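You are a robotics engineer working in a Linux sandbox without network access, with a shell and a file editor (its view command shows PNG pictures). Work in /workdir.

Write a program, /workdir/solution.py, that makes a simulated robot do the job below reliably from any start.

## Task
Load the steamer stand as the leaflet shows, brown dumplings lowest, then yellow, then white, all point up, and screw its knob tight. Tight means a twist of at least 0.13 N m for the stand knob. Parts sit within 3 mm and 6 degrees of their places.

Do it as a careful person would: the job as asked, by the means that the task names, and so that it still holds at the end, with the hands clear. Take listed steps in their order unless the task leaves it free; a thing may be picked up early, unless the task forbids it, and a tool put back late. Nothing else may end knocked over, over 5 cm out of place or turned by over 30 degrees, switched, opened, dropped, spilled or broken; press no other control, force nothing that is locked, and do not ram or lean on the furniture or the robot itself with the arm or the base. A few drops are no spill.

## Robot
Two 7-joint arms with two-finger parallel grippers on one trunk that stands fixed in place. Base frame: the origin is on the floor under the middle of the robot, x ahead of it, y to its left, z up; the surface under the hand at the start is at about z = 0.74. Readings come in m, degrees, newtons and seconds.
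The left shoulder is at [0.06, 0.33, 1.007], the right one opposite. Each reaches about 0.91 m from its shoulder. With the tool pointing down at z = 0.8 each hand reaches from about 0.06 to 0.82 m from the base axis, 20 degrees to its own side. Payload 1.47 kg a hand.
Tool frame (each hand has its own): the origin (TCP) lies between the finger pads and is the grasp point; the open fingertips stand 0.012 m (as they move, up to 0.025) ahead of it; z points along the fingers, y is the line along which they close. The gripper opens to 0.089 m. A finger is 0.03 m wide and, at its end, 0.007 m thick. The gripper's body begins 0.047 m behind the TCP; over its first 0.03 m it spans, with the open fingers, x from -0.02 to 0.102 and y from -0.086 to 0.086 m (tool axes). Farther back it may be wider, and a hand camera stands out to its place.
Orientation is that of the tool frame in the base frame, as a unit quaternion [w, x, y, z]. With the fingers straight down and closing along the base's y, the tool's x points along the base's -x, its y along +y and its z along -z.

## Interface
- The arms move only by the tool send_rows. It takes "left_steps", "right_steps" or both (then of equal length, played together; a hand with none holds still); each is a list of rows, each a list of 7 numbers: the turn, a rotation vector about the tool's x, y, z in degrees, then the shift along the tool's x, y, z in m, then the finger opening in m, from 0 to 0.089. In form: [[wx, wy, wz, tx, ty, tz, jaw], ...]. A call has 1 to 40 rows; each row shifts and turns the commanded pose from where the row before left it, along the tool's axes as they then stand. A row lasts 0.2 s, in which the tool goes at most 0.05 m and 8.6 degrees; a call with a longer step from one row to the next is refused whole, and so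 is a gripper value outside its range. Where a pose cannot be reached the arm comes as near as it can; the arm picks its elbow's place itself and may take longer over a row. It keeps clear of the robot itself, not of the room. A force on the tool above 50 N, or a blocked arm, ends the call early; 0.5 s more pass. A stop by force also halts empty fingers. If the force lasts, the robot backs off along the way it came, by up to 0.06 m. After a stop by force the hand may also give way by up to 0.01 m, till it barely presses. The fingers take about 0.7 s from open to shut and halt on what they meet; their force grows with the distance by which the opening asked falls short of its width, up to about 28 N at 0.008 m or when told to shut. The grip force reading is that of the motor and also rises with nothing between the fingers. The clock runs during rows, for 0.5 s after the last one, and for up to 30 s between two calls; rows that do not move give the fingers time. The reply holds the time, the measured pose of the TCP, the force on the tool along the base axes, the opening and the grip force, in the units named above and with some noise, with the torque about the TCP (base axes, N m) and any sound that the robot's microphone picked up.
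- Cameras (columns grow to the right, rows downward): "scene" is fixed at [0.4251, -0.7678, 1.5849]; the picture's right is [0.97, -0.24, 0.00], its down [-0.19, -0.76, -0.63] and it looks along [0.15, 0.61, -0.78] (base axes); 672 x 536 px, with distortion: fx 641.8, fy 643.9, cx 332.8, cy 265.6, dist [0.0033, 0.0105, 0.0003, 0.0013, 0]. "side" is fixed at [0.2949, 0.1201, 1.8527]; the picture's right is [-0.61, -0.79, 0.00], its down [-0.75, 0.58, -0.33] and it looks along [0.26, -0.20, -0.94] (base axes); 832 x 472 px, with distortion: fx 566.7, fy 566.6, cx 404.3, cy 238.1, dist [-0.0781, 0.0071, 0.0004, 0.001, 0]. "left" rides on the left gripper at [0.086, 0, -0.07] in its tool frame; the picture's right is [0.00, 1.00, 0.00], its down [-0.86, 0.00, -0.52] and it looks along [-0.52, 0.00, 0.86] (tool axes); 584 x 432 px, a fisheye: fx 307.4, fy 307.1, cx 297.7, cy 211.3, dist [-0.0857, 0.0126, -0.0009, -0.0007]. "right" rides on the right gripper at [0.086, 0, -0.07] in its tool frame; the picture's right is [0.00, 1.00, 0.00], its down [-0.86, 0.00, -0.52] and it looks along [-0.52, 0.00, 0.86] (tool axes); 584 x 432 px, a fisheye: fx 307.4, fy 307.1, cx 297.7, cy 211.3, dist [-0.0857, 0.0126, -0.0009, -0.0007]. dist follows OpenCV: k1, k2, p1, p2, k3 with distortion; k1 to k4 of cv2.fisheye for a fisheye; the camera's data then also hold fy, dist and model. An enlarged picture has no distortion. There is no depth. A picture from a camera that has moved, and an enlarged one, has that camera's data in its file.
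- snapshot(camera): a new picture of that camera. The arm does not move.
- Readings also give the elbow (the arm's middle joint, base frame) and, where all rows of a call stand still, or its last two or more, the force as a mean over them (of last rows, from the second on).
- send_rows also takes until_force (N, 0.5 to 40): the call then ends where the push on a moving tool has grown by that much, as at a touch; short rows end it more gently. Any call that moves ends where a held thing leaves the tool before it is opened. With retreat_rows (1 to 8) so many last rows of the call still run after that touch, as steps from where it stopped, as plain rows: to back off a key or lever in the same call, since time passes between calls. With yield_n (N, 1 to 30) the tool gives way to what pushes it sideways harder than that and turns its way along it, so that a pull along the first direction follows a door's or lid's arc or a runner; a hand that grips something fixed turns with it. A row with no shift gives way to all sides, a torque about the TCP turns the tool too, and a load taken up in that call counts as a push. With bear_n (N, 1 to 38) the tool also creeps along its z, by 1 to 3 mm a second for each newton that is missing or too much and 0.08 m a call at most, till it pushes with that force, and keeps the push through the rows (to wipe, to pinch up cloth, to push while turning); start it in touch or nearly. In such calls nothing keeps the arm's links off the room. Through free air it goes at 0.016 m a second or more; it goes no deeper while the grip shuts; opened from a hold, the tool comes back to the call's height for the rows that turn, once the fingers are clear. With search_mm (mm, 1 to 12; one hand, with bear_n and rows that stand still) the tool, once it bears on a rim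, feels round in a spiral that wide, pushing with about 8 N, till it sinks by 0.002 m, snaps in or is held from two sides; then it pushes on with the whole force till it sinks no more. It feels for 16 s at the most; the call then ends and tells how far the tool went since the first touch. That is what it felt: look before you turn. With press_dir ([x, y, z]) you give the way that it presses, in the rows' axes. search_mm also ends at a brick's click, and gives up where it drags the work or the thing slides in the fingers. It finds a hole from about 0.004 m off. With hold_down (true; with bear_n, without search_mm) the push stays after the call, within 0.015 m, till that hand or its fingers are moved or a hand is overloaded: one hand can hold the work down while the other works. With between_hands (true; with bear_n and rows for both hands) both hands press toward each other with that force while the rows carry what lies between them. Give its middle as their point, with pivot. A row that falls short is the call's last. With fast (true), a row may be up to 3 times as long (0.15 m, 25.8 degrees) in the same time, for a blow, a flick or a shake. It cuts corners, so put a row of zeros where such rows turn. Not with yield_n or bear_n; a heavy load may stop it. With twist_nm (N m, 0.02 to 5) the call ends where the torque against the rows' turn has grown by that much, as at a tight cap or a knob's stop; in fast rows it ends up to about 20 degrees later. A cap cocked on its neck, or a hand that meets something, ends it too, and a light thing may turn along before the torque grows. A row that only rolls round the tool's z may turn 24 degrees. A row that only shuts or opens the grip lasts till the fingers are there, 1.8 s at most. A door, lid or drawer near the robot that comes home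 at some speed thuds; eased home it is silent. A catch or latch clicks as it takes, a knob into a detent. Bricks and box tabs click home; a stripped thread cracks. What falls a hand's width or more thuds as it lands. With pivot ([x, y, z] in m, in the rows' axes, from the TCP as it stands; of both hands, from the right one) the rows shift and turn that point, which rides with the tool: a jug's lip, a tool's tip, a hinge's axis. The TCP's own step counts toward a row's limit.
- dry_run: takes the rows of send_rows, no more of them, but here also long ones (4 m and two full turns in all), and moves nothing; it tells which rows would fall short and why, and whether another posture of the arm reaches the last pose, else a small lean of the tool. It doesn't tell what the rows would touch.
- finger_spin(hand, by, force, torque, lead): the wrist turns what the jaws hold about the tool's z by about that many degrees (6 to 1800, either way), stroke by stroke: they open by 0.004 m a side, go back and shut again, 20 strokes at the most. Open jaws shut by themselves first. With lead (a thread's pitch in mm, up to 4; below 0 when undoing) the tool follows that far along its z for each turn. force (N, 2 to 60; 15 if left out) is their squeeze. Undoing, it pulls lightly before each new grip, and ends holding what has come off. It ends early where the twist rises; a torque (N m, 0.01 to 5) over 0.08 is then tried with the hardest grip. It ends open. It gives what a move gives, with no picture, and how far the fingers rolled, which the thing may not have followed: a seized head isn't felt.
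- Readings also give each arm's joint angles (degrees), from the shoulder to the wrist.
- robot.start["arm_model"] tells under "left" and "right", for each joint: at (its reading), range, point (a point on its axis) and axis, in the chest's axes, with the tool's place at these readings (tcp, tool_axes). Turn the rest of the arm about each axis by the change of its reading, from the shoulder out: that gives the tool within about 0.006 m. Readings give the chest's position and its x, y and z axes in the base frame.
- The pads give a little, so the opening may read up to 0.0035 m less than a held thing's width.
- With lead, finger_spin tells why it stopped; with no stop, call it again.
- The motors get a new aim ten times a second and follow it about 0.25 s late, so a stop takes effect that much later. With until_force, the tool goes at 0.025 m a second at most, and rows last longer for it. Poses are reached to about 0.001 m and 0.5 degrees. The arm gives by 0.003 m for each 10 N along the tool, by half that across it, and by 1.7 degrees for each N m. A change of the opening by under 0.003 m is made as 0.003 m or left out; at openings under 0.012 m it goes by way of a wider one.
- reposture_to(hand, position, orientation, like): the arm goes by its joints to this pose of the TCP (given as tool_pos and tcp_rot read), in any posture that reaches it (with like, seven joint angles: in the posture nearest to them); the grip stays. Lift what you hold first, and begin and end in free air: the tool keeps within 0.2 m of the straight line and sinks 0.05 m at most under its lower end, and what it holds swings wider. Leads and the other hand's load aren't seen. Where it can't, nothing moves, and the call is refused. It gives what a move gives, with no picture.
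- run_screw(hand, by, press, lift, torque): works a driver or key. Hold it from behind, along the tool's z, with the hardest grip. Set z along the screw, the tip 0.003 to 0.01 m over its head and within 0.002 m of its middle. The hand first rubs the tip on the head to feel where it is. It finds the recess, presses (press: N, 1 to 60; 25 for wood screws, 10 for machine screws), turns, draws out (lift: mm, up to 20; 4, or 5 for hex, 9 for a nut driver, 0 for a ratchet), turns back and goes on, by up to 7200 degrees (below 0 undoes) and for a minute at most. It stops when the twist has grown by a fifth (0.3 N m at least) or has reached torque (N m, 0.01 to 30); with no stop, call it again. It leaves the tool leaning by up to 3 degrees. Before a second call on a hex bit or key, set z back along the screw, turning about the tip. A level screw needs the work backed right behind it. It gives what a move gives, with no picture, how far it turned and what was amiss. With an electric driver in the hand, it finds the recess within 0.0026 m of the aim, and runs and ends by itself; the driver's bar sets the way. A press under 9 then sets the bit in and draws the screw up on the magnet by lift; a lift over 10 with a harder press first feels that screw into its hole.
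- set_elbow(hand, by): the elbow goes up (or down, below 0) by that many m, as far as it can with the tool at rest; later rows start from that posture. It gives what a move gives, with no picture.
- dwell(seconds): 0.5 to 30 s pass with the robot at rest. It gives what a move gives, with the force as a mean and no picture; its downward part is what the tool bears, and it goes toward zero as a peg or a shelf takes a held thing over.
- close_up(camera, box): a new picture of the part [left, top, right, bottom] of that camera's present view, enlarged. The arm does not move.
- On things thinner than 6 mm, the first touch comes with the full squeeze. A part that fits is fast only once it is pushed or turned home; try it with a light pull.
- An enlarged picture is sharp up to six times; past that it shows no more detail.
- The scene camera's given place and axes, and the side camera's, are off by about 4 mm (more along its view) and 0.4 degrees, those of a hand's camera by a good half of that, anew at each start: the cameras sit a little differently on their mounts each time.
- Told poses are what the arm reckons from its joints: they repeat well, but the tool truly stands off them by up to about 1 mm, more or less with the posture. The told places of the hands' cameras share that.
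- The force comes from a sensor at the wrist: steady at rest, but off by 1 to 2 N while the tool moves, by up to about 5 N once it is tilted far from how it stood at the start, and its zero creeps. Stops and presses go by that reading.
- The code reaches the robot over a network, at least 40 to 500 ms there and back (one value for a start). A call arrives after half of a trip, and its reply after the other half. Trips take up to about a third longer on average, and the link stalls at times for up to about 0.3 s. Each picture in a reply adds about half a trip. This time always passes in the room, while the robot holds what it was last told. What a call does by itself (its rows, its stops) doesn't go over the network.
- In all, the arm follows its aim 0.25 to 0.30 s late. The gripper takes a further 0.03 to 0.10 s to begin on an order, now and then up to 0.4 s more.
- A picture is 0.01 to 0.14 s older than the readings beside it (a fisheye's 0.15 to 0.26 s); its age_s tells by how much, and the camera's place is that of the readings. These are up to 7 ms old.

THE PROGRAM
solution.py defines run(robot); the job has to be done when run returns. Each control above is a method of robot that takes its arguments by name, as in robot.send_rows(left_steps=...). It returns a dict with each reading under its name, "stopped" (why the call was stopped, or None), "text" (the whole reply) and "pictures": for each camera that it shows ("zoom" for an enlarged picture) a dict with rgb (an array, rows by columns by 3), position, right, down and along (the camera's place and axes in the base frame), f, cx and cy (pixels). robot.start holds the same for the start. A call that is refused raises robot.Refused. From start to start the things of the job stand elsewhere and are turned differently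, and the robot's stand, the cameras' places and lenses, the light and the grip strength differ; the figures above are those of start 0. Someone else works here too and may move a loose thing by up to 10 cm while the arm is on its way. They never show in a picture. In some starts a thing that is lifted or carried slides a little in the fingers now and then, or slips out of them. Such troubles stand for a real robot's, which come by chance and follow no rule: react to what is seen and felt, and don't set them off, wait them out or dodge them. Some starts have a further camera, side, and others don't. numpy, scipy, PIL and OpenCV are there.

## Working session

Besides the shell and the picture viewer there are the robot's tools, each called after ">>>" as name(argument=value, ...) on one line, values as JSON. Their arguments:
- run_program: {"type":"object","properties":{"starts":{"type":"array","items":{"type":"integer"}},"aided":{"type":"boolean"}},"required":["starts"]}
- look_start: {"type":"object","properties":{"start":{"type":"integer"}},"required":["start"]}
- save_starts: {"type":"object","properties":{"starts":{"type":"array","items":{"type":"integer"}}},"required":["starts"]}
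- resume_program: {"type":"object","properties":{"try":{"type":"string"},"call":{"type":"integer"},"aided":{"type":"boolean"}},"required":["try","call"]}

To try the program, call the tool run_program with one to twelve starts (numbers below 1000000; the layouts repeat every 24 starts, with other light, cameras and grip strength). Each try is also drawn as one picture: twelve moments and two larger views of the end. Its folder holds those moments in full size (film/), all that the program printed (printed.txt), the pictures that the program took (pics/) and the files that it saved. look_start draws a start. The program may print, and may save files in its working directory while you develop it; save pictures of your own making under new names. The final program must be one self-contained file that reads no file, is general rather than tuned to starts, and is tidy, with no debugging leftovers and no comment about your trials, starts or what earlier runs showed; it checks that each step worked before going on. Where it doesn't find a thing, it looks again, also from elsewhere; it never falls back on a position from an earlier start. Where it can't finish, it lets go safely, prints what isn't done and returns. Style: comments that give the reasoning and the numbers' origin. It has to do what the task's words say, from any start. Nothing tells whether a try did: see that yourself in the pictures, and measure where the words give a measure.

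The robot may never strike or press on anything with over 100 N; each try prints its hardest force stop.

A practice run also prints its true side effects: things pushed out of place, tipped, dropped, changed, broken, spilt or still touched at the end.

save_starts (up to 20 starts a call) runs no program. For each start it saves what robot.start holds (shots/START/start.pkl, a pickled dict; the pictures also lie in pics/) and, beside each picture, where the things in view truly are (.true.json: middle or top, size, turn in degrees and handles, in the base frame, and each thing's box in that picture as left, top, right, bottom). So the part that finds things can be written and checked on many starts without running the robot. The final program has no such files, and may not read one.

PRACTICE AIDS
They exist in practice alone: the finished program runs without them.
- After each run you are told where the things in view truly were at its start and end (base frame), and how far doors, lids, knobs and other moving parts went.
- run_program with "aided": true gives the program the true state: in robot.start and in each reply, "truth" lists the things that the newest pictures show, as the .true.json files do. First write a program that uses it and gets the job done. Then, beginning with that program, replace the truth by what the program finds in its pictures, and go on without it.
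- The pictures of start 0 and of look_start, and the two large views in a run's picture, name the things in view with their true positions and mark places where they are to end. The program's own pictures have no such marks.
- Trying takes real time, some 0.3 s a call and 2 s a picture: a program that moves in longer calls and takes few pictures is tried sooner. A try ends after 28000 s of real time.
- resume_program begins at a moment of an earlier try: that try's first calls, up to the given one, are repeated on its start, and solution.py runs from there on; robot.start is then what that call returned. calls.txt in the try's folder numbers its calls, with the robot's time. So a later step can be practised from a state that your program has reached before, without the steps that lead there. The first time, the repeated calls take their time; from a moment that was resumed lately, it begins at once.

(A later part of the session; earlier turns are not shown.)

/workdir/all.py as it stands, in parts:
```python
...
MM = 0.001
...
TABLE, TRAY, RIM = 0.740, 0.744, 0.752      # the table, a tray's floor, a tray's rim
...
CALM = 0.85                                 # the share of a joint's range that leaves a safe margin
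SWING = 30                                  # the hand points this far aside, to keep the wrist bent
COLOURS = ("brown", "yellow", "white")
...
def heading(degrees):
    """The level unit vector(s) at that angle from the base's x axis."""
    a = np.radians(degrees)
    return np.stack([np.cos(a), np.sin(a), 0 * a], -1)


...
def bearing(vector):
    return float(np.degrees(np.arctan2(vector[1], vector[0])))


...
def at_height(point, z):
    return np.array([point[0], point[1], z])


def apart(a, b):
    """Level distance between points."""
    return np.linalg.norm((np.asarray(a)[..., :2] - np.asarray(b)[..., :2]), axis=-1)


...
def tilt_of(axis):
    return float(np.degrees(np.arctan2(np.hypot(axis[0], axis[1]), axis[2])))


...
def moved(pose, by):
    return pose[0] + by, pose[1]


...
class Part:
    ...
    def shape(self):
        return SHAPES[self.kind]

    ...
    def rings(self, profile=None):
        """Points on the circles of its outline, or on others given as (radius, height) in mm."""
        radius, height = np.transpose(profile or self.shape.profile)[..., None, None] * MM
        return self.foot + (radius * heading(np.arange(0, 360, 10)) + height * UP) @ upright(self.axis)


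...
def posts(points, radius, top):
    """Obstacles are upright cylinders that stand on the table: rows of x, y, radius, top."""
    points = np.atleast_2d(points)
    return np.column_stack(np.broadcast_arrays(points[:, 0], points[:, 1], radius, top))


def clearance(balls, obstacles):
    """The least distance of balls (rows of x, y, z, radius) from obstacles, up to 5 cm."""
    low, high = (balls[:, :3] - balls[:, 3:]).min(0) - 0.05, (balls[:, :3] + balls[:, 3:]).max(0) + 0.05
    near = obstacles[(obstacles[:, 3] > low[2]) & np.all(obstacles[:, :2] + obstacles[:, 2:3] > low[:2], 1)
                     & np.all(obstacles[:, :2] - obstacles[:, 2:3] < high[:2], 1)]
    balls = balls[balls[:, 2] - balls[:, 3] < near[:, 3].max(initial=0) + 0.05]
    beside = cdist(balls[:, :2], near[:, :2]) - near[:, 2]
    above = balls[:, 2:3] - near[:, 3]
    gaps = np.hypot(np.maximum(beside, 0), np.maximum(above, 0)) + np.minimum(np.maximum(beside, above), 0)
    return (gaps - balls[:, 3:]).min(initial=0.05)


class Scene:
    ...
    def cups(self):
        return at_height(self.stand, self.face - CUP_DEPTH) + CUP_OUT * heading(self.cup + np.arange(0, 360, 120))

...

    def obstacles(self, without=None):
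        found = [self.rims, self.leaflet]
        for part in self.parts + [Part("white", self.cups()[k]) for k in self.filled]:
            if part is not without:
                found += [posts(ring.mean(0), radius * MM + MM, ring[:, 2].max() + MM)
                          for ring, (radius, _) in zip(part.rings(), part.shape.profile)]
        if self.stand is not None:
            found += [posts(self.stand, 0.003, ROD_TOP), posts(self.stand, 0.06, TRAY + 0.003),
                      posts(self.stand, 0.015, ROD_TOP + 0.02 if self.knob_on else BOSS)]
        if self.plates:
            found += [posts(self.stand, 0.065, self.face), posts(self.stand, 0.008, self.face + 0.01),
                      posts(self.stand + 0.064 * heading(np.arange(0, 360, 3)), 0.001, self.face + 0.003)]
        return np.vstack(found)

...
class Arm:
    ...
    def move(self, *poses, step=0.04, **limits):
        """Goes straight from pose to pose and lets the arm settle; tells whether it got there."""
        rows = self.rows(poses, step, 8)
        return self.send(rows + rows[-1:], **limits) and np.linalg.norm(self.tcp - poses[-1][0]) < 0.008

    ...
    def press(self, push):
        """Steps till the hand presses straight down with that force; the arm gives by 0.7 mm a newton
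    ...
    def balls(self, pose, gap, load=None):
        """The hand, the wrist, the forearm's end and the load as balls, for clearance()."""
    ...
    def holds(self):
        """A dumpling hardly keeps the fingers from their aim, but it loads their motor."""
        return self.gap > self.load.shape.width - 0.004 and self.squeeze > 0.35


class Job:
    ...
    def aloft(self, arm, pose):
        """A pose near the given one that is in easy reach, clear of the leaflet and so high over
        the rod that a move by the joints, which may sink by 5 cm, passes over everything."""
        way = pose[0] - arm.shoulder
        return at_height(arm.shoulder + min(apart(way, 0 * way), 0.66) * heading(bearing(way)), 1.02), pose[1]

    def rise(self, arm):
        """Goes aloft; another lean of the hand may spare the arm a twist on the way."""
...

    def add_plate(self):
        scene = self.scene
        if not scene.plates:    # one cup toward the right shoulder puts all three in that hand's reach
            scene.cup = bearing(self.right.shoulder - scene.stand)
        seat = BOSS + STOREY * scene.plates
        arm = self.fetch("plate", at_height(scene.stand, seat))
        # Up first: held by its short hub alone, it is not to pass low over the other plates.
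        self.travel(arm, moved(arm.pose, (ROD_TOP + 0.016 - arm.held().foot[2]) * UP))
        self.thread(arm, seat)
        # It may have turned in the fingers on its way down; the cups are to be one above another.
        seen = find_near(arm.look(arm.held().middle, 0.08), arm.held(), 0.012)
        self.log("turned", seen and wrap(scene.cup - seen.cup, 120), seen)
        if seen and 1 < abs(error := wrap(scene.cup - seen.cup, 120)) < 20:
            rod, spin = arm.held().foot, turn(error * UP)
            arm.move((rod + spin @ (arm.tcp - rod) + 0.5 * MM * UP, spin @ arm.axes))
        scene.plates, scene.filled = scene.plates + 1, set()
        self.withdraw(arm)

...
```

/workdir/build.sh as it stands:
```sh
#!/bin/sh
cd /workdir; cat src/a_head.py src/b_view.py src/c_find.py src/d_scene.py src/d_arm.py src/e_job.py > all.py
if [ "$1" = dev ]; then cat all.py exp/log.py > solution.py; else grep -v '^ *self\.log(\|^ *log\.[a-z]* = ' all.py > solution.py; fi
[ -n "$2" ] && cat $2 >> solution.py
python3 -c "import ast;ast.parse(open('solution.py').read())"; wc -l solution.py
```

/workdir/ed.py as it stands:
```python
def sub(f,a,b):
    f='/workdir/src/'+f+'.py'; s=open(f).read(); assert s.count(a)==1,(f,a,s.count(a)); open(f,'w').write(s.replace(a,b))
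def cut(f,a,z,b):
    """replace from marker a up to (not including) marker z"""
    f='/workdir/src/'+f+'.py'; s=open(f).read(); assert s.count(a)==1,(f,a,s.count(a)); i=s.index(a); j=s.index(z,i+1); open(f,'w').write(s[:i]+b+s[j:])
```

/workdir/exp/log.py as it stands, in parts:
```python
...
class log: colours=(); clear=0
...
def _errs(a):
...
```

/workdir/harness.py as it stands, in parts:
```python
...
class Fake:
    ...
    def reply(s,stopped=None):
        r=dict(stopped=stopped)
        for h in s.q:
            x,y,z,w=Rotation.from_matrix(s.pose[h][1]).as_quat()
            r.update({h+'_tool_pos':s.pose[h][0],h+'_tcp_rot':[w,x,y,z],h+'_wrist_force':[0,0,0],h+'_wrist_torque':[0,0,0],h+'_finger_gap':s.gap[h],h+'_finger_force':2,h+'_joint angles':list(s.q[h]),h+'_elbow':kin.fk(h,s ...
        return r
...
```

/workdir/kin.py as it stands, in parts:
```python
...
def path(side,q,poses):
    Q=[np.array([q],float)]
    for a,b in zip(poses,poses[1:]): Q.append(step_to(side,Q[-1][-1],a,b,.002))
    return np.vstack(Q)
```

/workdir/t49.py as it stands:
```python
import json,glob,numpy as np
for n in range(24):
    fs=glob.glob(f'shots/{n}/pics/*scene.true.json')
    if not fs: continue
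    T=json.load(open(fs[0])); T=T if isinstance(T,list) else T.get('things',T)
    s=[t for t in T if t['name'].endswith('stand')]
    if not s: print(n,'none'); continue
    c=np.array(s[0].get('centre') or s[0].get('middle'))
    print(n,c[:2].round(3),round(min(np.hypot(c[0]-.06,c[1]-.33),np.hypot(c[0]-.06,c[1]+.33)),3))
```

```bash
cd /workdir && python3 t49.py | tail -8 && cat > /tmp/e.py <<'EOF'
import sys; sys.path.insert(0,'/workdir')
from ed import *
sub('a_head','''SWING = 30 ''','''NEAR = 0.67                                 # from a shoulder, up to where an upright hand gets over the knob
SWING = 30 ''')
sub('d_scene','''    def obstacles(self, without=None):
        found = [self.rims, self.leaflet]
        for part in self.parts + [Part("white", self.cups()[k]) for k in self.filled]:
            if part is not without:
                found += [posts(ring.mean(0), radius * MM + MM, ring[:, 2].max() + MM)
                          for ring, (radius, _) in zip(part.rings(), part.shape.profile)]
        if self.stand is not None:
''','''    def surroundings(self, without=None):
        """All obstacles but the stand and what is on it."""
        return np.vstack([self.rims, self.leaflet] + [posts_of(part) for part in self.parts if part is not without])

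    def obstacles(self, without=None):
        found = [self.surroundings(without)] + [posts_of(Part("white", self.cups()[k])) for k in self.filled]
        if self.stand is not None:
''')
sub('d_scene','''def clearance(balls, obstacles):''','''def posts_of(part):
    return np.vstack([posts(ring.mean(0), radius * MM + MM, ring[:, 2].max() + MM)
                      for ring, (radius, _) in zip(part.rings(), part.shape.profile)])


def clearance(balls, obstacles):''')
sub('e_job','''        the rod that a move by the joints, which may sink by 5 cm, passes over everything."""
        way = pose[0] - arm.shoulder
        return at_height(arm.shoulder + min(apart(way, 0 * way), 0.66) * heading(bearing(way)), 1.02), pose[1]
''','''        the rod that a move by the joints, which may sink by 5 cm, passes over everything.
        An upright hand has its wrist higher, and so reaches less far."""
        way, reach = pose[0] - arm.shoulder, 0.66 if tilt_of(-pose[1][:, 2]) > 10 else 0.63
        return at_height(arm.shoulder + min(apart(way, 0 * way), reach) * heading(bearing(way)), 1.02), pose[1]
''')
sub('e_job','''    def add_plate(self):
''','''    def draw_nearer(self, arm):
        """If the knob would be out of reach, slides the stand nearer by the held plate, no farther than need be."""
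        scene, shoulders = self.scene, [each.shoulder for each in self.arms]
        if apart(shoulders, scene.stand).min() < NEAR or not arm.holds():
            return
        arm.press(0)
        around = scene.surroundings()
        for length, azimuth in product(np.arange(0.004, 0.12, 0.002), range(130, 231, 5)):
            shift = length * heading(azimuth)
            pose, place = moved(arm.pose, shift), scene.stand + shift
            if (apart(shoulders, place).min() < NEAR - 0.002 and (apart(around, place) - around[:, 2]).min() > 0.066
                    and clearance(arm.balls(pose, arm.gap), around) > 0.003):
                start = arm.tcp
                arm.move(pose, step=0.002, until_force=10)    # it slides with some 2 N
                scene.stand = at_height(scene.stand + arm.tcp - start, TABLE)
                self.log("drawn", shift, scene.stand, arm.force - arm.idle, arm.gap, _errs(arm), [t["centre"] for t in arm.reply.get("truth", []) if t["name"].endswith("stand")])
                return

    def add_plate(self):
''')
sub('e_job','''        # It may have turned in the fingers on its way down; the cups are to be one above another.
''','''        self.draw_nearer(arm)
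        # It may have turned in the fingers on its way down; the cups are to be one above another.
''')
EOF
python3 /tmp/e.py && ./build.sh dev
```

```text
16 [ 0.574 -0.063] 0.579
17 [ 0.592 -0.081] 0.587
18 [ 0.646 -0.021] 0.662
19 [ 0.61  -0.101] 0.596
20 [0.621 0.016] 0.643
21 [0.695 0.014] 0.709
22 [0.617 0.061] 0.619
23 [0.625 0.12 ] 0.603
1736 solution.py
```

```bash
cd /workdir && python3 - <<'EOF'
from ed import *
sub('e_job','''            if (apart(shoulders, place).min() < NEAR - 0.002 and (apart(around, place) - around[:, 2]).min() > 0.066
                    and clearance(arm.balls(pose, arm.gap), around) > 0.003):
''','''            if (apart(shoulders, place).min() < NEAR - 0.002 and all(apart(around, place) - around[:, 2] > 0.066)
                    and clearance(arm.balls(pose, arm.gap), around) > 0.003):
''')
EOF
./build.sh dev
```

```text
1736 solution.py
```

>>> run_program(starts=[45,35], aided=true)

```text
start 45: the program ran to its end; ended at 1166 s after 732 calls; force stops 0; side effects: none; picture: runs/053_start45/film.png
truly, at the start (base frame, m): steamer stand middle [0.695, 0.014, 0.819], turned -92.0 degrees; steamer plate middle [0.607, 0.284, 0.755], turned -90.0 degrees; brown dumpling middle [0.598, -0.128, 0.759], turned 88.0 degrees; brown dumpling middle [0.681, -0.2, 0.759], turned 128.0 degrees; brown dumpling middle [0.846, -0.321, 0.755], turned 173.0 degrees; spacer sleeve middle [0.571, -0.35, 0.755], turned 88.0 degrees; steamer plate middle [0.745, 0.363, 0.755], turned -90.0 degrees; yellow dumpling middle [0.683, -0.13, 0.759], turned 97.0 degrees; yellow dumpling middle [0.785, -0.099, 0.759], turned -138.0 degrees; yellow dumpling middle [0.594, -0.268, 0.759], turned 177.0 degrees; spacer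 sleeve middle [0.637, -0.352, 0.755], turned 88.0 degrees; steamer plate middle [0.744, 0.203, 0.755], turned -90.0 degrees; white dumpling middle [0.752, -0.35, 0.759], turned 167.0 degrees; white dumpling middle [0.596, -0.198, 0.759], turned 146.0 degrees; white dumpling middle [0.679, -0.27, 0.759], turned -174.0 degrees; spacer sleeve middle [0.703, -0.354, 0.755], turned 88.0 degrees
truly, at the end (base frame, m): steamer stand middle [0.664, 0.043, 0.819], turned -98.0 degrees; steamer plate middle [0.663, 0.043, 0.809], turned -128.0 degrees; brown dumpling middle [0.668, 0.08, 0.772], turned 61.0 degrees; brown dumpling middle [0.693, 0.02, 0.772], turned 135.0 degrees; brown dumpling middle [0.629, 0.028, 0.772], turned 170.0 degrees; spacer sleeve middle [0.664, 0.043, 0.787], turned 111.0 degrees; steamer plate middle [0.664, 0.043, 0.765], turned -128.0 degrees; yellow dumpling middle [0.667, 0.081, 0.816], turned 70.0 degrees; yellow dumpling middle [0.629, 0.028, 0.816], turned -159.0 degrees; yellow dumpling middle [0.692, 0.02, 0.816], turned -152.0 degrees; spacer sleeve middle [0.664, 0.043, 0.831], turned 109.0 degrees; steamer plate middle [0.664, 0.042, 0.853], turned -128.0 degrees; white dumpling middle [0.628, 0.029, 0.86], turned 179.0 degrees; white dumpling middle [0.693, 0.019, 0.86], turned -164.0 degrees; white dumpling middle [0.669, 0.079, 0.86], turned -153.0 degrees; spacer sleeve middle [0.664, 0.043, 0.875], turned 122.0 degrees
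Looking again: the fingers did not get hold of the brown dumpling.
The stand is loaded and its knob is tight.

start 35: the program ran to its end; ended at 995 s after 669 calls; force stops 0; side effects: none; picture: runs/053_start35/film.png
truly, at the start (base frame, m): steamer stand middle [0.681, 0.068, 0.819], turned -92.0 degrees; steamer plate middle [0.594, 0.327, 0.755], turned -92.0 degrees; brown dumpling middle [0.54, -0.087, 0.759], turned 89.0 degrees; brown dumpling middle [0.624, -0.159, 0.759], turned 129.0 degrees; brown dumpling middle [0.836, -0.239, 0.755], turned 177.0 degrees; spacer sleeve middle [0.516, -0.31, 0.755], turned 89.0 degrees; steamer plate middle [0.757, 0.42, 0.755], turned -27.0 degrees; yellow dumpling middle [0.625, -0.089, 0.759], turned 98.0 degrees; yellow dumpling middle [0.83, -0.172, 0.755], turned -151.0 degrees; yellow dumpling middle [0.537, -0.227, 0.759], turned 178.0 degrees; spacer sleeve middle [0.582, -0.311, 0.755], turned 89.0 degrees; steamer plate middle [0.73, 0.243, 0.755], turned -92.0 degrees; white dumpling middle [0.733, -0.259, 0.759], turned -169.0 degrees; white dumpling middle [0.539, -0.157, 0.759], turned 147.0 degrees; white dumpling middle [0.622, -0.229, 0.759], turned -173.0 degrees; spacer sleeve middle [0.648, -0.312, 0.755], turned 89.0 degrees
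truly, at the end (base frame, m): steamer stand middle [0.676, 0.072, 0.819], turned -93.0 degrees; steamer plate middle [0.676, 0.072, 0.765], turned -118.0 degrees; brown dumpling middle [0.673, 0.109, 0.772], turned 65.0 degrees; brown dumpling middle [0.709, 0.055, 0.772], turned 169.0 degrees; brown dumpling middle [0.645, 0.052, 0.772], turned -173.0 degrees; spacer sleeve middle [0.676, 0.073, 0.831], turned 123.0 degrees; steamer plate middle [0.676, 0.072, 0.853], turned 3.0 degrees; yellow dumpling middle [0.676, 0.111, 0.816], turned 80.0 degrees; yellow dumpling middle [0.71, 0.057, 0.816], turned -106.0 degrees; yellow dumpling middle [0.646, 0.051, 0.816], turned -169.0 degrees; spacer sleeve middle [0.677, 0.072, 0.787], turned 113.0 degrees; steamer plate middle [0.676, 0.072, 0.809], turned -118.0 degrees; white dumpling middle [0.71, 0.055, 0.86], turned -118.0 degrees; white dumpling middle [0.645, 0.051, 0.86], turned 154.0 degrees; white dumpling middle [0.674, 0.109, 0.86], turned -175.0 degrees; spacer sleeve middle [0.676, 0.072, 0.875], turned 111.0 degrees
Looking again: the yellow dumpling is not where it was seen.
The stand is loaded and its knob is tight.
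```

```bash
cd /workdir; for s in 45 35; do echo == $s; grep -E "drawn|MISHAP|STOPPED|stroke|errs|twists|turned|KEY" runs/053_start$s/log.txt | cut -c1-230; done; python3 t47.py '053_*'
```

```text
== 45
63 108s v13 drawn [-0.0337 0.0283 0.0000] [0.6624 0.0413 0.7400] [-0.3000 -0.4000 0.0000] 0.0161  [[0.6630 0.0410 0.8200]]
64 108s v14 turned -0.1964 <plate [0.6642 0.0403 0.7556] s0.67 tilt0.4 cup-151.5> | truth steamer plate [1.2, -1.7, -0.4] tilt 0
116 200s v21 MISHAP the fingers did not get hold of the brown dumpling
262 429s v51 drawn [-0.0026 0.0031 0.0000] [0.6622 0.0432 0.7400] [0.7000 -0.7000 0.9000] 0.0161 b0.8 b0.6 b1.4 [[0.6630 0.0430 0.8190]]
263 429s v52 turned 0.0750 <plate [0.6632 0.0421 0.7977] s0.67 tilt0.4 cup-151.3> | truth steamer plate [0.1, -2.0, -0.3] tilt 0
401 641s v76 turned -0.5355 <plate [0.6655 0.0406 0.8419] s0.75 tilt0.7 cup-150.7> | truth steamer plate [1.7, -1.4, -0.1] tilt 0
575 908s v107 stroke False 0 256.3 0.0291 [3.5 -1.6000 4.6] [-94.0] [0.0004 -0.0006 -0.0003]
582 918s v107 errs b0.6 b0.4 b1.5 w1.0 w1.5 w0.5 y1.1 y0.9 y0.9
589 932s v107 stroke False 0 248.3 0.0296 [-5.0 2.2 7.9] [-93.0] [-0.0013 0.0001 -0.0003]
593 938s v107 errs b0.7 b0.5 b1.1 w0.6 w0.5 w1.2 y0.7 y1.1 y1.7
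600 952s v107 stroke False 0 250.3 0.0296 [2.3 1.0000 7.4] [-95.0] [0.0027 0.0012 -0.0008]
607 962s v107 errs b0.9 b0.4 b1.5 w0.1 w1.5 w0.5 y1.1 y1.7 y0.6
613 976s v107 stroke False 0 249.6 0.0296 [4.1 0.7000 6.7] [-95.0] [0.0020 0.0012 -0.0001]
618 983s v107 errs b0.3 b0.3 b1.8 w0.6 w0.8 w0.8 y0.3 y1.2 y0.8
624 997s v107 stroke False 0 250.4 0.0291 [1.7000 1.2000 7.6] [-97.0] [0.0022 0.0006 -0.0005]
631 1007s v107 errs b1.0 b1.3 b1.8 w0.6 w1.5 w0.8 y0.3 y1.2 y1.8
639 1022s v107 stroke False 0 249.1 0.0291 [0.6000 0.8000 10.4] [-96.0] [0.0009 0.0005 -0.0002]
646 1032s v107 errs b1.0 b1.6 b1.8 w0.9 w1.5 w1.3 y0.3 y1.2 y2.2
654 1048s v107 stroke False 0 249.9 0.0296 [0.2000 0.0000 10.0] [-96.0] [0.0003 0.0003 -0.0011]
661 1058s v107 errs b1.0 b1.6 b1.8 w0.9 w1.5 w1.3 y0.3 y1.2 y2.2
669 1071s v107 STOPPED stopped in row 5 (left hand): the torque grew by the amount asked; the commanded pose is n ow the measured one
692 1105s v107 twists .03, .01, .02, .02, .03, .01, .02, .02, .02, .01, .02, .02, .01, .02, .02, .01, .02, .01 [0.3000 0.4000 11.0]
692 1105s v107 stroke True 0.0250 126.9 0.0296 [0.3000 0.4000 11.0] [-96.0] [-0.0001 0.0003 -0.0004]
699 1115s v107 errs b0.4 b1.3 b1.4 w0.3 w0.3 w1.5 y1.0 y1.8 y1.4
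707 1130s v107 STOPPED stopped in row 10 (left hand): the torque grew by the amount asked; the commanded pose is  now the measured one
723 1153s v107 twists .09, .08, .13, .11, .14, .16, .16, .18, .18, .2, .22, .24 [0.5000 -0.7000 8.5]
723 1153s v107 stroke True 0.2300 209.4 0.0291 [0.5000 -0.7000 8.5] [-97.0] [-0.0002 0.0005 -0.0023]
727 1159s v107 errs b0.6 b1.2 b1.0 w0.6 w0.3 w1.6 y0.6 y1.5 y1.2
== 35
63 101s v13 drawn [-0.0046 0.0039 0.0000] [0.6765 0.0720 0.7400] [0.8000 -0.2000 0.3000] 0.0161  [[0.6780 0.0700 0.8200]]
64 101s v14 turned -0.3670 <plate [0.6768 0.0706 0.7532] s0.75 tilt0.2 cup-147.0> | truth steamer plate [-1.2, -0.4, -0.8] tilt 0
196 293s v39 turned -0.0692 <plate [0.6769 0.0721 0.7967] s0.67 tilt0.2 cup-146.7> | truth steamer plate [-1.1, 0.1, -1.3] tilt 1
261 390s v50 MISHAP the yellow dumpling is not where it was seen
379 557s v75 turned -0.8798 <plate [0.6767 0.0716 0.8407] s0.67 tilt1.1 cup94.1> | truth steamer plate [-0.3, 0.4, -1.3] tilt 1
535 780s v100 stroke False 0 256.1 0.0297 [1.4000 -0.5000 4.9] [-92.0] [0.0003 0.0003 -0.0003]
539 787s v100 errs b0.4 b1.8 b0.7 w0.6 w1.5 w1.5 y2.6 y1.8 y1.6
546 801s v100 stroke False 0 249.1 0.0297 [0.0000 1.6000 6.7] [-93.0] [0.0014 0.0004 -0.0004]
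551 808s v100 errs b0.4 b1.8 b0.7 w0.6 w1.5 w1.5 y2.6 y1.8 y1.6
559 823s v100 stroke False 0 250.5 0.0297 [-2.0000 1.4000 8.0] [-93.0] [0.0007 0.0004 0.0002]
563 828s v100 errs b0.4 b1.8 b0.7 w0.6 w1.5 w1.5 y2.6 y1.8 y1.6
569 841s v100 stroke False 0 249.8 0.0297 [-0.3000 0.9000 9.2] [-93.0] [0.0007 0.0004 -0.0001]
573 846s v100 errs b0.4 b1.8 b0.7 w0.6 w1.5 w1.5 y2.6 y1.8 y1.6
580 860s v100 stroke False 0 248.1 0.0297 [-1.5000 0.5000 8.3] [-93.0] [0.0004 0.0004 -0.0003]
587 869s v100 errs b0.6 b0.5 b1.6 w1.4 w1.5 w1.5 y2.1 y1.6 y0.7
594 882s v100 stroke False 0 249.3 0.0297 [-0.8000 2.4 9.7] [-93.0] [0.0001 0.0005 -0.0008]
601 891s v100 errs b0.4 b1.8 b1.6 w1.4 w1.5 w1.5 y2.1 y1.6 y0.7
609 907s v100 stroke False 0 249.1 0.0297 [-1.2000 0.4000 10.0] [-92.0] [-0.0001 0.0003 -0.0002]
616 916s v100 errs b0.4 b1.1 b1.6 w0.2 w0.4 w0.9 y2.1 y0.6 y1.6
625 933s v100 stroke False 0 248.8 0.0297 [1.9000 1.6000 11.8] [-93.0] [0.0009 0.0011 -0.0009]
632 943s v100 errs b1.1 b1.8 b0.7 w0.6 w1.5 w1.0 y1.2 y1.1 y2.1
642 958s v100 STOPPED stopped in row 3 (left hand): the torque grew by the amount asked; the commanded pose is n ow the measured one
657 978s v100 twists .06, .08, .1, .14, .14, .15, .16, .2, .23, .27 [-2.2 0.6000 11.9]
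657 978s v100 stroke True 0.2500 61.5 0.0293 [-2.2 0.6000 11.9] [-93.0] [-0.0016 0.0001 -0.0002]
664 988s v100 errs b0.6 b1.8 b0.8 w0.6 w0.5 w0.7 y2.8 y2.0 y2.1
runs/053_start35
   ('y', -1) end [-0.4  2.7] 043_off_:0,-1 044_off_:-0,2 045_fetc:-0,2 046_see_:-0,2 055_surv:-0,2 064_off_:-0,2 073_see_:0,3 082_see_:-0,2 091_off_:-0,2 100_tigh:-0,2
   ('y', 1) end [-0.9  1.9] 064_off_:-0,2 065_see_:-0,2 066_off_:-0,2 067_off_:-0,2 073_see_:-0,2 079_off_:0,2 085_fetc:0,2 091_off_:0,2 097_see_:0,2
runs/053_start45
18 mean [-0.09  0.13 -0.14  0.39 -0.09  0.53] std [0.75 1.02 0.63 0.9  0.6  1.04]
[0.9 0.9 1.1 1.1 1.1 1.1 1.2 1.3 1.5 1.6 1.6 1.7 1.8 2.1]
[0.7 0.7 0.8 0.9 1.1 1.1 1.1 1.1 1.3 1.4 1.5 1.7 1.8 2.1]
```

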